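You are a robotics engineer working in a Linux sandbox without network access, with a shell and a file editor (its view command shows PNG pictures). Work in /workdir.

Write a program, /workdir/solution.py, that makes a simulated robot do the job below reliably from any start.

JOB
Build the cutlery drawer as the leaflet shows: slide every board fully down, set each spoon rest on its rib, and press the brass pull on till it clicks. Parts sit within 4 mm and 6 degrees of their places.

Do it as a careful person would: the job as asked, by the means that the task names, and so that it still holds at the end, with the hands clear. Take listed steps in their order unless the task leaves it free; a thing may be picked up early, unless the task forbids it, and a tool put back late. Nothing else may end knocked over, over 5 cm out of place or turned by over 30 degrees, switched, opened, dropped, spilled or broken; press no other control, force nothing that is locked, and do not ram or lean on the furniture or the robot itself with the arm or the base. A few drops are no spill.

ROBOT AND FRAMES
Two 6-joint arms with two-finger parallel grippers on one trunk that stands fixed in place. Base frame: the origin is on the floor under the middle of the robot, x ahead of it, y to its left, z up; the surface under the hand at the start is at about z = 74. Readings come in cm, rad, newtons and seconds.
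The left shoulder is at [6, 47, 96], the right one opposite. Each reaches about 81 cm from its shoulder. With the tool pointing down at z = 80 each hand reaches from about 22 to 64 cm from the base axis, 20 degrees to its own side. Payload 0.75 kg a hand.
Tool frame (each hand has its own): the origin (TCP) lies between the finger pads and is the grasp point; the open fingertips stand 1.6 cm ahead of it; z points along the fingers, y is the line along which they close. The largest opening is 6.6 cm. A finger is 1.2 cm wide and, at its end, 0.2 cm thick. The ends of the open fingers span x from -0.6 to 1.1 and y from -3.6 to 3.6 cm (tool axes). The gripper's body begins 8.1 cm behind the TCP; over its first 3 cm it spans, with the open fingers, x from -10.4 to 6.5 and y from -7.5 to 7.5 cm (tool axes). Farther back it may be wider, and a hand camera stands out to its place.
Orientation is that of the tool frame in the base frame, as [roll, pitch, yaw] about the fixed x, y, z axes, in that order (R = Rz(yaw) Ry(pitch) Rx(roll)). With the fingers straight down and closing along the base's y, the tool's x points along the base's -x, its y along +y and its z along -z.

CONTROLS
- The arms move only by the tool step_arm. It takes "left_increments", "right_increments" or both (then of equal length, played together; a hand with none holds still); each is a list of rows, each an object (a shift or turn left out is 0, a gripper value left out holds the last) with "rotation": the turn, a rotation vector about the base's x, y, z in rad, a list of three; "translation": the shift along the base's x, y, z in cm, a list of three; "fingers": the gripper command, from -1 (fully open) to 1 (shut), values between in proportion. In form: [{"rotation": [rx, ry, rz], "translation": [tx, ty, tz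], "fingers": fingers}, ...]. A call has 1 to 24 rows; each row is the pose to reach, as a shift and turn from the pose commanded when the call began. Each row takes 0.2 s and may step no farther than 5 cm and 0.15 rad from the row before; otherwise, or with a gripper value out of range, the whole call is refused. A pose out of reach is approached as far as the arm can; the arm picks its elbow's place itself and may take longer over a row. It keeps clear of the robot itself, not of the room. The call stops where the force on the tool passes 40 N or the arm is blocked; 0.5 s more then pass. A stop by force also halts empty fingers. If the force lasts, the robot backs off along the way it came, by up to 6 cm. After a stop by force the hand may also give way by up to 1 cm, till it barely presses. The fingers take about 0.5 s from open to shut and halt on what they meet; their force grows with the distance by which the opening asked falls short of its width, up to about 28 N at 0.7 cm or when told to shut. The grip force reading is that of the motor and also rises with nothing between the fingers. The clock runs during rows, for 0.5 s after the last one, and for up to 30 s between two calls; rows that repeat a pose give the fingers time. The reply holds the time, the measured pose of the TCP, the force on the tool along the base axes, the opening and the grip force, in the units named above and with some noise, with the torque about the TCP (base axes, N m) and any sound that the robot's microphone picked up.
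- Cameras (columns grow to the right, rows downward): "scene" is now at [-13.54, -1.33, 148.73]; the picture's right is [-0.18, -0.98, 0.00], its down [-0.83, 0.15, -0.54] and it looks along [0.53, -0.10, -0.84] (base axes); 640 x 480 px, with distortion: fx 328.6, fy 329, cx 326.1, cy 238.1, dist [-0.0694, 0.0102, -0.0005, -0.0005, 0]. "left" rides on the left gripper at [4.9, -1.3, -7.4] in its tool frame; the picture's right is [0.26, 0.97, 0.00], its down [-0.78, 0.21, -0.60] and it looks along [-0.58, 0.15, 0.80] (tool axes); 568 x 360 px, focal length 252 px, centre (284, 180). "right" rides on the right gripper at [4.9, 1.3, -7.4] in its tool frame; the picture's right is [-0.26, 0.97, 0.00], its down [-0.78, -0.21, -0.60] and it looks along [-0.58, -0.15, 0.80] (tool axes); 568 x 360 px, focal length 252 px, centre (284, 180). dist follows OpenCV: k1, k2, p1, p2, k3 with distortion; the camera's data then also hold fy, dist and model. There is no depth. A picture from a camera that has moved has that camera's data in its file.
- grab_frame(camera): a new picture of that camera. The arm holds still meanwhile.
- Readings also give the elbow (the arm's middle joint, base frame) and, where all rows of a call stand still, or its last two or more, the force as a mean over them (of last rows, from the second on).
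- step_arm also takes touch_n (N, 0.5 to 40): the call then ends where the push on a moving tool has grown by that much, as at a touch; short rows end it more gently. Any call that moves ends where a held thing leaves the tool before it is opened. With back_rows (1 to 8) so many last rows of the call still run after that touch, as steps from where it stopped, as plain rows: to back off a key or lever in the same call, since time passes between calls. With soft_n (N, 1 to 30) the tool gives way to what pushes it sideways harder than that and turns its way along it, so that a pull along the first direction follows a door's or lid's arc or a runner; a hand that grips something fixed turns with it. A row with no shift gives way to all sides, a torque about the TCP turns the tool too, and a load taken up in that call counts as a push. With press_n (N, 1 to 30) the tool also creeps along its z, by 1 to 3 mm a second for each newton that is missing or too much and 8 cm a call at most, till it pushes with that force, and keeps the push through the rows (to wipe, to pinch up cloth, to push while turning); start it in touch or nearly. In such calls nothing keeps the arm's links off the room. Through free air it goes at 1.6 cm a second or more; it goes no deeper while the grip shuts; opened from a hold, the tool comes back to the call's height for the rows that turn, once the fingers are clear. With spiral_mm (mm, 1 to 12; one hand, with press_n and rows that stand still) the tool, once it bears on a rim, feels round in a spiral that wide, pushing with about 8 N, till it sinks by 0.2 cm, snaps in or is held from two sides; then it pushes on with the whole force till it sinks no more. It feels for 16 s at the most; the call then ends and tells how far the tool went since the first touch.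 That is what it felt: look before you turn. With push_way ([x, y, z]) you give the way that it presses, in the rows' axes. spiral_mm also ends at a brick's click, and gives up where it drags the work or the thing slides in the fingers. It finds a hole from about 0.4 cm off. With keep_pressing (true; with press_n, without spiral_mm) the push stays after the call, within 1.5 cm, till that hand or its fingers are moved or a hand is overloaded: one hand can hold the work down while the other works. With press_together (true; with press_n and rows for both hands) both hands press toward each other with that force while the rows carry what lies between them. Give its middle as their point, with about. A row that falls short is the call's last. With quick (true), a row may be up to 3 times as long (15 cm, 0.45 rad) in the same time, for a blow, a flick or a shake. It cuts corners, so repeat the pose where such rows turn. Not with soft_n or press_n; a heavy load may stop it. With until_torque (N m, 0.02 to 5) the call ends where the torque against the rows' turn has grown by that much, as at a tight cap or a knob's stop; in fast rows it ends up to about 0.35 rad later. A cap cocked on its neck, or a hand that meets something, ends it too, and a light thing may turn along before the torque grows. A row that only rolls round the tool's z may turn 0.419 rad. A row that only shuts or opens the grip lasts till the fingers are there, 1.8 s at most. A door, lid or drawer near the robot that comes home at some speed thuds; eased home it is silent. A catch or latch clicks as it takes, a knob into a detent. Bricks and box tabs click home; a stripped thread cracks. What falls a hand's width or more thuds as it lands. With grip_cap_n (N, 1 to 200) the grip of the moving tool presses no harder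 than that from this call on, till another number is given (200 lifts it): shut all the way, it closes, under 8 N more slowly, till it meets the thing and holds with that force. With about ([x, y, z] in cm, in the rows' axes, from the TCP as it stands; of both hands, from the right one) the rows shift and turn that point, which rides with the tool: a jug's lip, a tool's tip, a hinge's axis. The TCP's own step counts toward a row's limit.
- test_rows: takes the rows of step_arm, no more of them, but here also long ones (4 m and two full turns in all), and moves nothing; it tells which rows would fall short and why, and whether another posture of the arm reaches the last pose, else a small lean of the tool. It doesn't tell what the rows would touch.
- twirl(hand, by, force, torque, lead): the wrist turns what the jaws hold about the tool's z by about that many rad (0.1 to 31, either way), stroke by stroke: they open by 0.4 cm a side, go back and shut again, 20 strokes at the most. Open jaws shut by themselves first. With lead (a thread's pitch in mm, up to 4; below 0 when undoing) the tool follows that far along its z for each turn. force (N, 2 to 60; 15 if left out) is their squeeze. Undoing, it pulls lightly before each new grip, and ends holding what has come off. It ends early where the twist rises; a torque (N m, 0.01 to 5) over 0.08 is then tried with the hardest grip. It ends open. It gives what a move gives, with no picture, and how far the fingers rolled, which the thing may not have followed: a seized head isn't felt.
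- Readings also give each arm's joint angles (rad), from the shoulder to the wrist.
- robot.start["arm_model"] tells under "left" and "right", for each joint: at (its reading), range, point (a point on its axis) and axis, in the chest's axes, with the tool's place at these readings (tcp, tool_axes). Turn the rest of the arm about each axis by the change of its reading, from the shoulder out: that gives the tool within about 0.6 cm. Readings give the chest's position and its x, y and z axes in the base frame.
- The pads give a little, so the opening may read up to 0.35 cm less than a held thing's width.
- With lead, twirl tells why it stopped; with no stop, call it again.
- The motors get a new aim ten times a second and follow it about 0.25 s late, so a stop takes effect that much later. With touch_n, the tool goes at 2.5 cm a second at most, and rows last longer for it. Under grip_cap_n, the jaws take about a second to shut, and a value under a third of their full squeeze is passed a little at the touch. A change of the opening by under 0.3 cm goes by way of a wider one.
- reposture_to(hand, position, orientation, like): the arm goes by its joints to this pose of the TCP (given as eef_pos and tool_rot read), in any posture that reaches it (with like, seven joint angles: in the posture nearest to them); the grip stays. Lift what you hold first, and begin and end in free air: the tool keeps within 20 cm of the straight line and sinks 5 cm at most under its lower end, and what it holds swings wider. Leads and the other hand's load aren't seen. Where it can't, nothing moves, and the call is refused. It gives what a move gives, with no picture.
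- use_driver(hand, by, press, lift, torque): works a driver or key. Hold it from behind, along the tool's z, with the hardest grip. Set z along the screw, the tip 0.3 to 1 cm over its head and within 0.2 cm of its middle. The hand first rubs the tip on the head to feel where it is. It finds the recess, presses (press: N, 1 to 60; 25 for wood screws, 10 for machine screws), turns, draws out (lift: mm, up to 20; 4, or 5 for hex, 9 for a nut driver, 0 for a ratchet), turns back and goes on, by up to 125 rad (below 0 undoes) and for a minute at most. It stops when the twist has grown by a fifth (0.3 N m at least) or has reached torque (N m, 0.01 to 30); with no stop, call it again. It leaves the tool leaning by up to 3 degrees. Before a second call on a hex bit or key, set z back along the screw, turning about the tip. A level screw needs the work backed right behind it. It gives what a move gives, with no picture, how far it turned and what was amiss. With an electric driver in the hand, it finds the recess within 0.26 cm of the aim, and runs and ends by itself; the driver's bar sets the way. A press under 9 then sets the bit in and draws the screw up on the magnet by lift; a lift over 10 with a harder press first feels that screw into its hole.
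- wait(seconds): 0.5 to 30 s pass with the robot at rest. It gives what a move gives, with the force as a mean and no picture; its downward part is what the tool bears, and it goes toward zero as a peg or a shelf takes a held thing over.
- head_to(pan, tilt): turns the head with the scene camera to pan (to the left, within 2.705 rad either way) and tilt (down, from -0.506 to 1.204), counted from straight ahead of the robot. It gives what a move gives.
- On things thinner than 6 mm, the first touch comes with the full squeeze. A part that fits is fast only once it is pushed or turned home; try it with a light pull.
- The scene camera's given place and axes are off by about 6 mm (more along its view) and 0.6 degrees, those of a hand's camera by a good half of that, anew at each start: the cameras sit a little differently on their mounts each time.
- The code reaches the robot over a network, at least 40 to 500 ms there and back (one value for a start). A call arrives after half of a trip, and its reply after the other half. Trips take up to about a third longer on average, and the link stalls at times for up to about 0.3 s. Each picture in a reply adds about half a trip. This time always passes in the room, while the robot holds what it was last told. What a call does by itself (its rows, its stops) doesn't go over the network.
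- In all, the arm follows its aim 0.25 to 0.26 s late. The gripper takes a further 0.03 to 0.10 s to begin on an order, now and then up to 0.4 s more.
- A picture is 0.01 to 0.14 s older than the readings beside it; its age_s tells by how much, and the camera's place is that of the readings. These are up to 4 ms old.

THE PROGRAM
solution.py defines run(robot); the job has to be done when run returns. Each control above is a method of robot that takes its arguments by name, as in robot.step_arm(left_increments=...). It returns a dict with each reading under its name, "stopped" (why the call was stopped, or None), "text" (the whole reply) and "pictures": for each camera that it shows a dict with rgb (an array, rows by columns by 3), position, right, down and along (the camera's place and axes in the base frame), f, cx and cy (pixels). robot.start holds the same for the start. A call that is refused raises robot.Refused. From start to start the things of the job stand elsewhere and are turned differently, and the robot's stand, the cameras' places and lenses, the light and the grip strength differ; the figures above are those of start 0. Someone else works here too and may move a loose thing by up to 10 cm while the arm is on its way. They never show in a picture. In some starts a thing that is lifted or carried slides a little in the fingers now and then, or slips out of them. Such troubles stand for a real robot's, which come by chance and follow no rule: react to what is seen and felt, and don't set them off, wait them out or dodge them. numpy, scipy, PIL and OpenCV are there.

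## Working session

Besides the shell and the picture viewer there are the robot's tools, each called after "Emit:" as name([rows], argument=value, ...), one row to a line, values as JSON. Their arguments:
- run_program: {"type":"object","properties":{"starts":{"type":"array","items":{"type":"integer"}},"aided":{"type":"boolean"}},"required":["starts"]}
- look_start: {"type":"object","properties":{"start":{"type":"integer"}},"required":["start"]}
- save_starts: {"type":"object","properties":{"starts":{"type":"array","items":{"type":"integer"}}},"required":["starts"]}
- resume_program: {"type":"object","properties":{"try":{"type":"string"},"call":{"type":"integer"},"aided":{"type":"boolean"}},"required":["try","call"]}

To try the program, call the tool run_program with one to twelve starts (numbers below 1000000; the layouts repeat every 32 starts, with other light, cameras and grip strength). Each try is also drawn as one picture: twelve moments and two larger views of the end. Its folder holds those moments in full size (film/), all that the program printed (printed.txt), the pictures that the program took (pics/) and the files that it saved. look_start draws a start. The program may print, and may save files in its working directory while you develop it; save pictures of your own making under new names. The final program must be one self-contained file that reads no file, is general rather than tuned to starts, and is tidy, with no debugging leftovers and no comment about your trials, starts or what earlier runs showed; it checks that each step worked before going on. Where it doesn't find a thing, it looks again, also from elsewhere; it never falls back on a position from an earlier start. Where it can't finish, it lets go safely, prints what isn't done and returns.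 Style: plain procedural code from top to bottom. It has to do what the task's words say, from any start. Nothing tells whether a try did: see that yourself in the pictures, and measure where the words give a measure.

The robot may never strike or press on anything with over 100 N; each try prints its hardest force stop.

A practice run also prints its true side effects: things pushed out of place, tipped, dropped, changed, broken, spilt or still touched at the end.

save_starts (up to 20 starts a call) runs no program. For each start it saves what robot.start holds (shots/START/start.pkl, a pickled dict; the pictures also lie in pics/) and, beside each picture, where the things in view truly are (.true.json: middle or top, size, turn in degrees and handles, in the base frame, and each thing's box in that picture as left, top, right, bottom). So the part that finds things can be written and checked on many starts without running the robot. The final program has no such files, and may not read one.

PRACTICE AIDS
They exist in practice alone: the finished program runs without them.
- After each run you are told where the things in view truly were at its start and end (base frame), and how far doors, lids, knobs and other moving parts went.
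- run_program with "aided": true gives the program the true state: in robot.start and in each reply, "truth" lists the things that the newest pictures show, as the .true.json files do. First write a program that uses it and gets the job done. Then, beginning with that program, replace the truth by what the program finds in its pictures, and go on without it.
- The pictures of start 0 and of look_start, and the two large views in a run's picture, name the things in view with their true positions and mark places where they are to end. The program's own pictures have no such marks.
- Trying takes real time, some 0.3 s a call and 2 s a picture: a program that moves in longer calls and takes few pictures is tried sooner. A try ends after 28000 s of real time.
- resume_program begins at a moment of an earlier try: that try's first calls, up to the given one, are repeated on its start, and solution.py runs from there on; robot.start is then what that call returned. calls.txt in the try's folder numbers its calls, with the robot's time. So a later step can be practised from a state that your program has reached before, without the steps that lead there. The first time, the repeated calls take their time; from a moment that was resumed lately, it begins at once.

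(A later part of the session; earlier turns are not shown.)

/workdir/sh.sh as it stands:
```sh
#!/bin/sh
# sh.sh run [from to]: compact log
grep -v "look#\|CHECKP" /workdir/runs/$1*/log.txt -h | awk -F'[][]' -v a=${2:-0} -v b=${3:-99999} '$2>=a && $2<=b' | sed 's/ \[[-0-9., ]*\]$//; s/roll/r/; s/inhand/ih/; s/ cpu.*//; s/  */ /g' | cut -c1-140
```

Emit:
run_program(starts=[33,39,53,66,82,68], aided=true)

```text
start 33: the program ran to its end; ended at 466 s after 202 calls; force stops 0; side effects: none; picture: runs/030_start33/film.png
truly, at the start (base frame, cm): drawer shell middle [40.8, 1.0, 77.5], turned 92.0 degrees; grooved end board middle [39.5, 36.5, 77.6], turned -90.0 degrees; grooved end board middle [39.5, 32.5, 77.6], turned -90.0 degrees; long divider middle [39.5, 28.5, 77.0], turned 0.0 degrees; long divider middle [39.5, 24.7, 77.0], turned 0.0 degrees; long divider middle [39.5, 20.9, 77.0], turned 0.0 degrees; cross divider middle [42.5, -30.0, 77.0], turned -90.0 degrees; cross divider middle [42.5, -33.8, 77.0], turned -90.0 degrees; spoon rest middle [63.7, -34.6, 75.3], turned 120.0 degrees; spoon rest middle [57.9, -48.1, 75.3], turned 152.0 degrees; spoon rest middle [23.0, -39.0, 75.3], turned -40.0 degrees; spoon rest middle [39.0, -48.1, 75.3], turned -171.0 degrees; drawer front middle [42.5, -38.5, 78.8], turned -90.0 degrees; edge pull middle [51.3, -21.2, 74.8], turned -1.0 degrees; drawer leaflet middle [73.7, -7.1, 87.3], turned -94.0 degrees
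truly, at the end (base frame, cm): drawer shell middle [39.6, 1.0, 77.5], turned -23.0 degrees; grooved end board middle [39.5, 36.5, 77.6], turned -90.0 degrees; grooved end board middle [39.5, 32.5, 77.6], turned -90.0 degrees; long divider middle [39.5, 28.5, 77.0], turned 0.0 degrees; long divider middle [39.5, 24.7, 77.0], turned 0.0 degrees; long divider middle [39.5, 20.9, 77.0], turned 0.0 degrees; cross divider middle [42.5, -30.0, 77.0], turned -90.0 degrees; cross divider middle [42.5, -33.8, 77.0], turned -90.0 degrees; spoon rest middle [63.7, -34.6, 75.3], turned 120.0 degrees; spoon rest middle [57.9, -48.1, 75.3], turned 152.0 degrees; spoon rest middle [23.0, -39.0, 75.3], turned -40.0 degrees; spoon rest middle [39.0, -48.1, 75.3], turned -171.0 degrees; drawer front middle [56.2, -5.9, 78.3], turned -23.0 degrees; edge pull middle [57.5, -6.5, 81.6], turned -22.0 degrees; drawer leaflet middle [73.7, -7.1, 87.3], turned -94.0 degrees

start 39: the program ran to its end; ended at 331 s after 132 calls; force stops 0; side effects: none; picture: runs/030_start39/film.png
truly, at the start (base frame, cm): drawer shell middle [34.8, -0.8, 77.5], turned -100.0 degrees; grooved end board middle [39.5, 36.5, 77.6], turned -90.0 degrees; grooved end board middle [39.5, 32.5, 77.6], turned -90.0 degrees; long divider middle [39.5, 28.5, 77.0], turned 0.0 degrees; long divider middle [39.5, 24.7, 77.0], turned 0.0 degrees; long divider middle [39.5, 20.9, 77.0], turned 0.0 degrees; cross divider middle [42.5, -30.0, 77.0], turned -90.0 degrees; cross divider middle [42.5, -33.8, 77.0], turned -90.0 degrees; spoon rest middle [35.1, -56.5, 75.3], turned -173.0 degrees; spoon rest middle [55.3, -47.6, 75.3], turned -76.0 degrees; spoon rest middle [29.9, -49.9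, 75.3], turned -121.0 degrees; spoon rest middle [48.2, -47.6, 75.3], turned 18.0 degrees; drawer front middle [42.5, -38.5, 78.8], turned -90.0 degrees; edge pull middle [29.2, -24.7, 74.8], turned -26.0 degrees; drawer leaflet middle [76.0, -2.7, 87.3], turned -88.0 degrees
truly, at the end (base frame, cm): drawer shell middle [34.8, -0.8, 77.5], turned -100.0 degrees; grooved end board middle [39.5, 36.5, 77.6], turned -90.0 degrees; grooved end board middle [39.5, 32.5, 77.6], turned -90.0 degrees; long divider middle [39.5, 28.5, 77.0], turned 0.0 degrees; long divider middle [39.5, 24.7, 77.0], turned 0.0 degrees; long divider middle [39.5, 20.9, 77.0], turned 0.0 degrees; cross divider middle [42.5, -30.0, 77.0], turned -90.0 degrees; cross divider middle [42.5, -33.8, 77.0], turned -90.0 degrees; spoon rest middle [35.1, -56.5, 75.3], turned -173.0 degrees; spoon rest middle [55.3, -47.6, 75.3], turned -76.0 degrees; spoon rest middle [29.9, -49.9, 75.3], turned -121.0 degrees; spoon rest middle [48.2, -47.6, 75.3], turned 18.0 degrees; drawer front middle [31.5, -18.4, 78.3], turned -100.0 degrees; edge pull middle [31.2, -19.9, 81.6], turned -100.0 degrees; drawer leaflet middle [76.0, -2.7, 87.3], turned -88.0 degrees

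start 53: the program ran to its end; ended at 382 s after 132 calls; force stops 0; side effects: none; picture: runs/030_start53/film.png
truly, at the start (base frame, cm): drawer shell middle [46.1, -2.1, 77.5], turned -96.0 degrees; grooved end board middle [39.5, 36.5, 77.6], turned -90.0 degrees; grooved end board middle [39.5, 32.5, 77.6], turned -90.0 degrees; long divider middle [39.5, 28.5, 77.0], turned 0.0 degrees; long divider middle [39.5, 24.7, 77.0], turned 0.0 degrees; long divider middle [39.5, 20.9, 77.0], turned 0.0 degrees; cross divider middle [42.5, -30.0, 77.0], turned -90.0 degrees; cross divider middle [42.5, -33.8, 77.0], turned -90.0 degrees; spoon rest middle [43.1, -49.5, 75.3], turned -153.0 degrees; spoon rest middle [59.0, -28.3, 75.3], turned 62.0 degrees; spoon rest middle [30.8, -51.1, 75.3], turned 94.0 degrees; spoon rest middle [39.7, -23.8, 75.3], turned -85.0 degrees; drawer front middle [42.5, -38.5, 78.8], turned -90.0 degrees; edge pull middle [25.5, -33.0, 75.8], turned -90.0 degrees; drawer leaflet middle [73.5, 5.9, 87.3], turned -85.0 degrees
truly, at the end (base frame, cm): drawer shell middle [46.1, -2.1, 77.5], turned -96.0 degrees; grooved end board middle [39.5, 36.5, 77.6], turned -90.0 degrees; grooved end board middle [39.5, 32.5, 77.6], turned -90.0 degrees; long divider middle [39.5, 28.5, 77.0], turned 0.0 degrees; long divider middle [39.5, 24.7, 77.0], turned 0.0 degrees; long divider middle [39.5, 20.9, 77.0], turned 0.0 degrees; cross divider middle [42.5, -30.0, 77.0], turned -90.0 degrees; cross divider middle [42.5, -33.8, 77.0], turned -90.0 degrees; spoon rest middle [43.1, -49.5, 75.3], turned -153.0 degrees; spoon rest middle [59.0, -28.3, 75.3], turned 62.0 degrees; spoon rest middle [30.8, -51.1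, 75.3], turned 94.0 degrees; spoon rest middle [39.7, -23.8, 75.3], turned -85.0 degrees; drawer front middle [44.0, -19.9, 78.3], turned -96.0 degrees; edge pull middle [43.9, -21.4, 81.6], turned -96.0 degrees; drawer leaflet middle [73.5, 5.9, 87.3], turned -85.0 degrees

start 66: the program ran to its end; ended at 272 s after 99 calls; force stops 0; side effects: none; picture: runs/030_start66/film.png
truly, at the start (base frame, cm): drawer shell middle [41.5, -4.3, 77.5], turned -92.0 degrees; grooved end board middle [39.5, 36.5, 77.6], turned -90.0 degrees; grooved end board middle [39.5, 32.5, 77.6], turned -90.0 degrees; long divider middle [39.5, 28.5, 77.0], turned 0.0 degrees; long divider middle [39.5, 24.7, 77.0], turned 0.0 degrees; long divider middle [39.5, 20.9, 77.0], turned 0.0 degrees; cross divider middle [42.5, -30.0, 77.0], turned -90.0 degrees; cross divider middle [42.5, -33.8, 77.0], turned -90.0 degrees; spoon rest middle [32.4, -45.0, 75.3], turned 157.0 degrees; spoon rest middle [31.1, -38.3, 75.3], turned 7.0 degrees; spoon rest middle [23.4, -45.0, 75.3], turned 178.0 degrees; spoon rest middle [62.0, -15.0, 75.3], turned -149.0 degrees; drawer front middle [61.8, -36.6, 78.2], turned 173.0 degrees; edge pull middle [52.3, -47.3, 74.8], turned -165.0 degrees
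truly, at the end (base frame, cm): drawer shell middle [41.5, -4.3, 77.5], turned -92.0 degrees; grooved end board middle [39.5, 36.5, 77.6], turned -90.0 degrees; grooved end board middle [39.5, 32.5, 77.6], turned -90.0 degrees; long divider middle [39.5, 28.5, 77.0], turned 0.0 degrees; long divider middle [39.5, 24.7, 77.0], turned 0.0 degrees; long divider middle [39.5, 20.9, 77.0], turned 0.0 degrees; cross divider middle [42.5, -30.0, 77.0], turned -90.0 degrees; cross divider middle [42.5, -33.8, 77.0], turned -90.0 degrees; spoon rest middle [32.4, -45.0, 75.3], turned 157.0 degrees; spoon rest middle [31.1, -38.3, 75.3], turned 7.0 degrees; spoon rest middle [23.4, -45.0, 75.3], turned 178.0 degrees; spoon rest middle [49.4, -55.0, 75.3], turned -165.0 degrees; drawer front middle [61.8, -36.6, 78.2], turned 173.0 degrees; edge pull middle [38.8, -53.3, 74.8], turned 90.0 degrees

start 82: the program ran to its end; ended at 223 s after 73 calls; force stops 0; side effects: none; picture: runs/030_start82/film.png
truly, at the start (base frame, cm): drawer shell middle [40.3, -3.5, 77.5], turned -95.0 degrees; grooved end board middle [39.5, 36.5, 77.6], turned -90.0 degrees; grooved end board middle [39.5, 32.5, 77.6], turned -90.0 degrees; long divider middle [39.5, 28.5, 77.0], turned 0.0 degrees; long divider middle [39.5, 24.7, 77.0], turned 0.0 degrees; long divider middle [39.5, 20.9, 77.0], turned 0.0 degrees; cross divider middle [42.5, -30.0, 77.0], turned -90.0 degrees; cross divider middle [42.5, -33.8, 77.0], turned -90.0 degrees; spoon rest middle [35.4, -49.1, 75.3], turned 175.0 degrees; spoon rest middle [63.2, -36.5, 75.3], turned -59.0 degrees; spoon rest middle [61.4, -25.5, 75.3], turned 102.0 degrees; spoon rest middle [42.9, -51.0,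 75.3], turned 160.0 degrees; drawer front middle [42.5, -38.5, 78.8], turned -90.0 degrees; edge pull middle [26.2, -28.0, 75.0], turned 174.0 degrees
truly, at the end (base frame, cm): drawer shell middle [40.3, -3.5, 77.5], turned -95.0 degrees; grooved end board middle [39.5, 36.5, 77.6], turned -90.0 degrees; grooved end board middle [39.5, 32.5, 77.6], turned -90.0 degrees; long divider middle [39.5, 28.5, 77.0], turned 0.0 degrees; long divider middle [39.5, 24.7, 77.0], turned 0.0 degrees; long divider middle [39.5, 20.9, 77.0], turned 0.0 degrees; cross divider middle [42.5, -30.0, 77.0], turned -90.0 degrees; cross divider middle [42.5, -33.8, 77.0], turned -90.0 degrees; spoon rest middle [35.4, -49.1, 75.3], turned 175.0 degrees; spoon rest middle [55.3, -48.2, 75.3], turned -60.0 degrees; spoon rest middle [61.4, -25.5, 75.3], turned 102.0 degrees; spoon rest middle [42.9, -51.0, 75.3], turned 160.0 degrees; drawer front middle [42.5, -38.5, 78.8], turned -90.0 degrees; edge pull middle [26.2, -28.0, 75.0], turned 174.0 degrees

start 68: the program ran to its end; ended at 250 s after 88 calls; force stops 0; side effects: none; picture: runs/030_start68/film.png
truly, at the start (base frame, cm): drawer shell middle [44.8, -2.1, 77.5], turned -94.0 degrees; grooved end board middle [39.5, 36.5, 77.6], turned -90.0 degrees; grooved end board middle [39.5, 32.5, 77.6], turned -90.0 degrees; long divider middle [39.5, 28.5, 77.0], turned 0.0 degrees; long divider middle [39.5, 24.7, 77.0], turned 0.0 degrees; long divider middle [39.5, 20.9, 77.0], turned 0.0 degrees; cross divider middle [42.5, -30.0, 77.0], turned -90.0 degrees; cross divider middle [42.5, -33.8, 77.0], turned -90.0 degrees; spoon rest middle [35.3, -45.5, 75.3], turned -64.0 degrees;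 spoon rest middle [64.6, -36.9, 75.3], turned 83.0 degrees; spoon rest middle [34.8, -58.6, 75.3], turned 130.0 degrees; spoon rest middle [52.8, -49.6, 75.3], turned -45.0 degrees; drawer front middle [42.5, -38.5, 78.8], turned -90.0 degrees; edge pull middle [24.2, -21.4, 74.8], turned -129.0 degrees; drawer leaflet middle [73.8, -3.6, 87.3], turned -99.0 degrees
truly, at the end (base frame, cm): drawer shell middle [44.8, -2.1, 77.5], turned -94.0 degrees; grooved end board middle [39.5, 36.5, 77.6], turned -90.0 degrees; grooved end board middle [39.5, 32.5, 77.6], turned -90.0 degrees; long divider middle [39.5, 28.5, 77.0], turned 0.0 degrees; long divider middle [39.5, 24.7, 77.0], turned 0.0 degrees; long divider middle [39.5, 20.9, 77.0], turned 0.0 degrees; cross divider middle [42.5, -30.0, 77.0], turned -90.0 degrees; cross divider middle [42.5, -33.8, 77.0], turned -90.0 degrees; spoon rest middle [35.3, -45.5, 75.3], turned -64.0 degrees; spoon rest middle [44.5, -54.7, 75.3], turned 45.0 degrees; spoon rest middle [34.8, -58.6, 75.3], turned 130.0 degrees; spoon rest middle [52.8, -49.6, 75.3], turned -45.0 degrees; drawer front middle [42.5, -38.5, 78.8], turned -90.0 degrees; edge pull middle [60.8, -56.9, 74.7], turned 30.0 degrees
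```

```bash
cd /workdir; for s in 33 39 53; do ./sh.sh 030_start$s | sed -n '/WAY pull/,$p' | grep -v "centre\|bring"; echo; done; for s in 66 82 68; do ./sh.sh 030_start$s | sed -n '/calibrate_arm right/,$p'; echo; done
```

```text
[386] WAY pull right 0 [ 0.45 0. -0.89 0. -1. 2.03] real 250
[403] pick -> True
[452] sink<put_pull x 0.1 y -0.4 -0.1 z 2.8 2.8 r -0.1 ih 1.3 sh 1.04
[452] SOUND ['heard: snap'] snap
[458] press right -> None
[458] put_pull<parts x -0.1 y -0.7 -0.4 z 0.7 -0.1 r -0.4 ih 2.3 sh 0.96
[464] leave -> None
[465] DONE [-0.0 -0.5 -0.0 0.1 0.0 0.4] true in shell [19.41 0.09 7.6 ] tilt 3 est

[264] WAY pull right 0 [ 0. 0. -1. 0. -1. 2.2] real 111
[281] pick -> True
[317] sink<put_pull x -1.5 y -1.1 -0.9 z 3.4 4.5 r -0.5 ih -0.6 sh 0.98
[320] SOUND ['heard: snap'] snap
[325] press right -> None
[325] put_pull<parts x -0.2 y -0.5 -0.5 z 0.1 0.1 r -0.8 ih 1.1 sh 0.98
[330] leave -> None
[331] DONE [0.0 -0.1 0.2 0.4 -0.2 0.2] true in shell [19.43 -0.23 7.6 ] tilt 3 est

[312] WAY pull right 0 [-0.16 0. -0.99 0. -1. 2.18] real 95
[328] pick -> True
[365] sink<put_pull x -1.2 y -0.9 -0.8 z 6.9 6.1 r -0.4 ih 1.8 sh 0.99
[368] SOUND ['heard: snap'] snap
[374] press right -> None
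[374] put_pull<parts x 0.1 y -0.5 -0.2 z 0.3 -0.8 r -0.7 ih 2.5 sh 0.85
[380] leave -> None
[381] DONE [-0.4 -0.2 0.1 0.5 0.2 -0.2] true in shell [19.42 -0.17 7.6 ] tilt 3 est

[129] calibrate_arm right -> True
[137] find right shell 0.70/0.12 True [42. -4.] 3,5,-0,0°
[137] inspect shell -> True
[146] find right front 0.86/0.09 True [ 62. -36.] 7,5,-1,1°
[156] find right front 0.83/0.09 True [ 62. -36.] 6,3,0,0°
[156] inspect front -> True
[167] find right pull 0.92/0.08 True [ 54. -47.] 5,5,-2,1°
[179] find right pull 0.97/0.09 True [ 54. -47.] 7,2,-1,0°
[179] inspect pull -> True
[189] find right spoon rest 0.86/0.12 True [ 24. -45.] 6,1,0,1°
[189] inspect spoon rest -> True
[199] find right spoon rest 0.84/0.12 True [ 63. -15.] 5,5,0,0°
[199] inspect spoon rest -> True
[199] sp 6,2,0,0° sp 6,2,0,-0° sh 3,6,-0,0° fr 6,4,-0,0° pu 7,2,-1,1° sp 6,1,0,1° sp 5,5,0,0°
[199] missing [] edge 22.5 offs [array([-12., -9., 9., -6., -2., -15.]), array([ -1., 2., -3., 21., -30., -60.])]
[199] way_aside pull -> SimpleNamespace
[199] ASIDE right [ 0.03 -0.14 -0.99] [-0. -1. 0.]
[223] pick -> True
[240] set_down -> True
[240] SET err [ 7.36 1.53 -0.11] yaw 0.1 tilt 0
[240] way_aside spoon rest -> SimpleNamespace
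[240] ASIDE right [ 0.27 0.16 -0.95] [-1. 0. 0.]
[254] pick -> True
[271] set_down -> True
[271] SET err [7.03 2.72 0.57] yaw 0.2 tilt 0

[126] calibrate_arm right -> True
[132] find right front 0.85/0.05 True [ 42. -39.] -0,-3,-1,-1°
[140] find right front 0.83/0.04 True [ 42. -39.] -0,-6,-2,-2°
[146] find right front 0.84/0.05 True [ 42. -39.] -1,-2,-1,-1°
[146] inspect front -> True
[152] find right pull 0.97/0.12 True [ 27. -29.] 1,-4,1,-4°
[152] inspect pull -> True
[164] find right spoon rest 0.71/0.12 True [ 36. -49.] 2,0,0,-1°
[164] inspect spoon rest -> True
[174] find right spoon rest 0.81/0.12 True [ 62. -26.] 1,-3,0,-1°
[174] inspect spoon rest -> True
[184] find right spoon rest 0.80/0.12 True [ 43. -51.] 0,-1,0,-0°
[184] inspect spoon rest -> True
[184] sh 5,2,-1,-0° sp 1,-3,-0,-1° fr 2,-0,-1,-1° pu 1,-4,-0,-4° sp -1,-1,0,-2° sp 2,-2,0,-1° sp 0,-1,0,-0°
[184] missing [] edge 22.0 offs [array([ 2., -8., 5., -19., -25., 19.]), array([-18., 1., -0., 31., -8., -27.])]
[184] way_aside pull -> None
[184] way_aside pull -> None
[184] way_aside spoon rest -> SimpleNamespace
[184] ASIDE right [ 0.14 0.08 -0.99] [-0. -1. 0.]
[208] pick -> True
[223] set_down -> True
[223] SET err [ 0.02 -2.84 0.39] yaw -0.6 tilt 0

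[121] calibrate_arm right -> True
[127] find right front 0.82/0.01 True [ 42. -39.] -5,-4,-3,-1°
[132] find right front 0.83/0.05 True [ 42. -39.] -8,1,-1,0°
[139] find right front 0.88/0.06 True [ 42. -39.] -3,1,-1,-0°
[139] inspect front -> True
[150] find right pull 0.97/0.11 True [ 25. -20.] -3,3,-0,0°
[158] find right pull 1.01/0.12 True [ 25. -20.] -3,2,0,-0°
[158] inspect pull -> True
[167] find right spoon rest 0.84/0.12 True [ 64. -37.] -3,1,0,0°
[167] inspect spoon rest -> True
[174] find right spoon rest 0.82/0.12 True [ 35. -45.] -3,2,0,-0°
[174] inspect spoon rest -> True
[174] sh -3,4,-1,-0° sp -4,2,0,1° sp -4,1,0,1° fr -4,1,-1,-0° pu -3,1,0,-0° sp -4,0,0,0° sp -3,2,0,-0°
[174] missing [] edge 22.0 offs [array([-11., -4., 1., 4., 41., 18.]), array([-10., 1., 1., 26., 19., 67.])]
[174] way_aside pull -> SimpleNamespace
[174] ASIDE right [-0.34 0.27 -0.9 ] [0. 1. 0.]
[191] pick -> True
[214] set_down -> True
[214] SET err [-5.48 -0.38 0.9 ] yaw -0.6 tilt 21
[214] way_aside spoon rest -> SimpleNamespace
[214] ASIDE right [ 0.15 -0.02 -0.99] [0. 1. 0.]
[233] pick -> True
[249] set_down -> True
[249] SET err [-4.66 1.09 0.26] yaw -179.6 tilt 0
```

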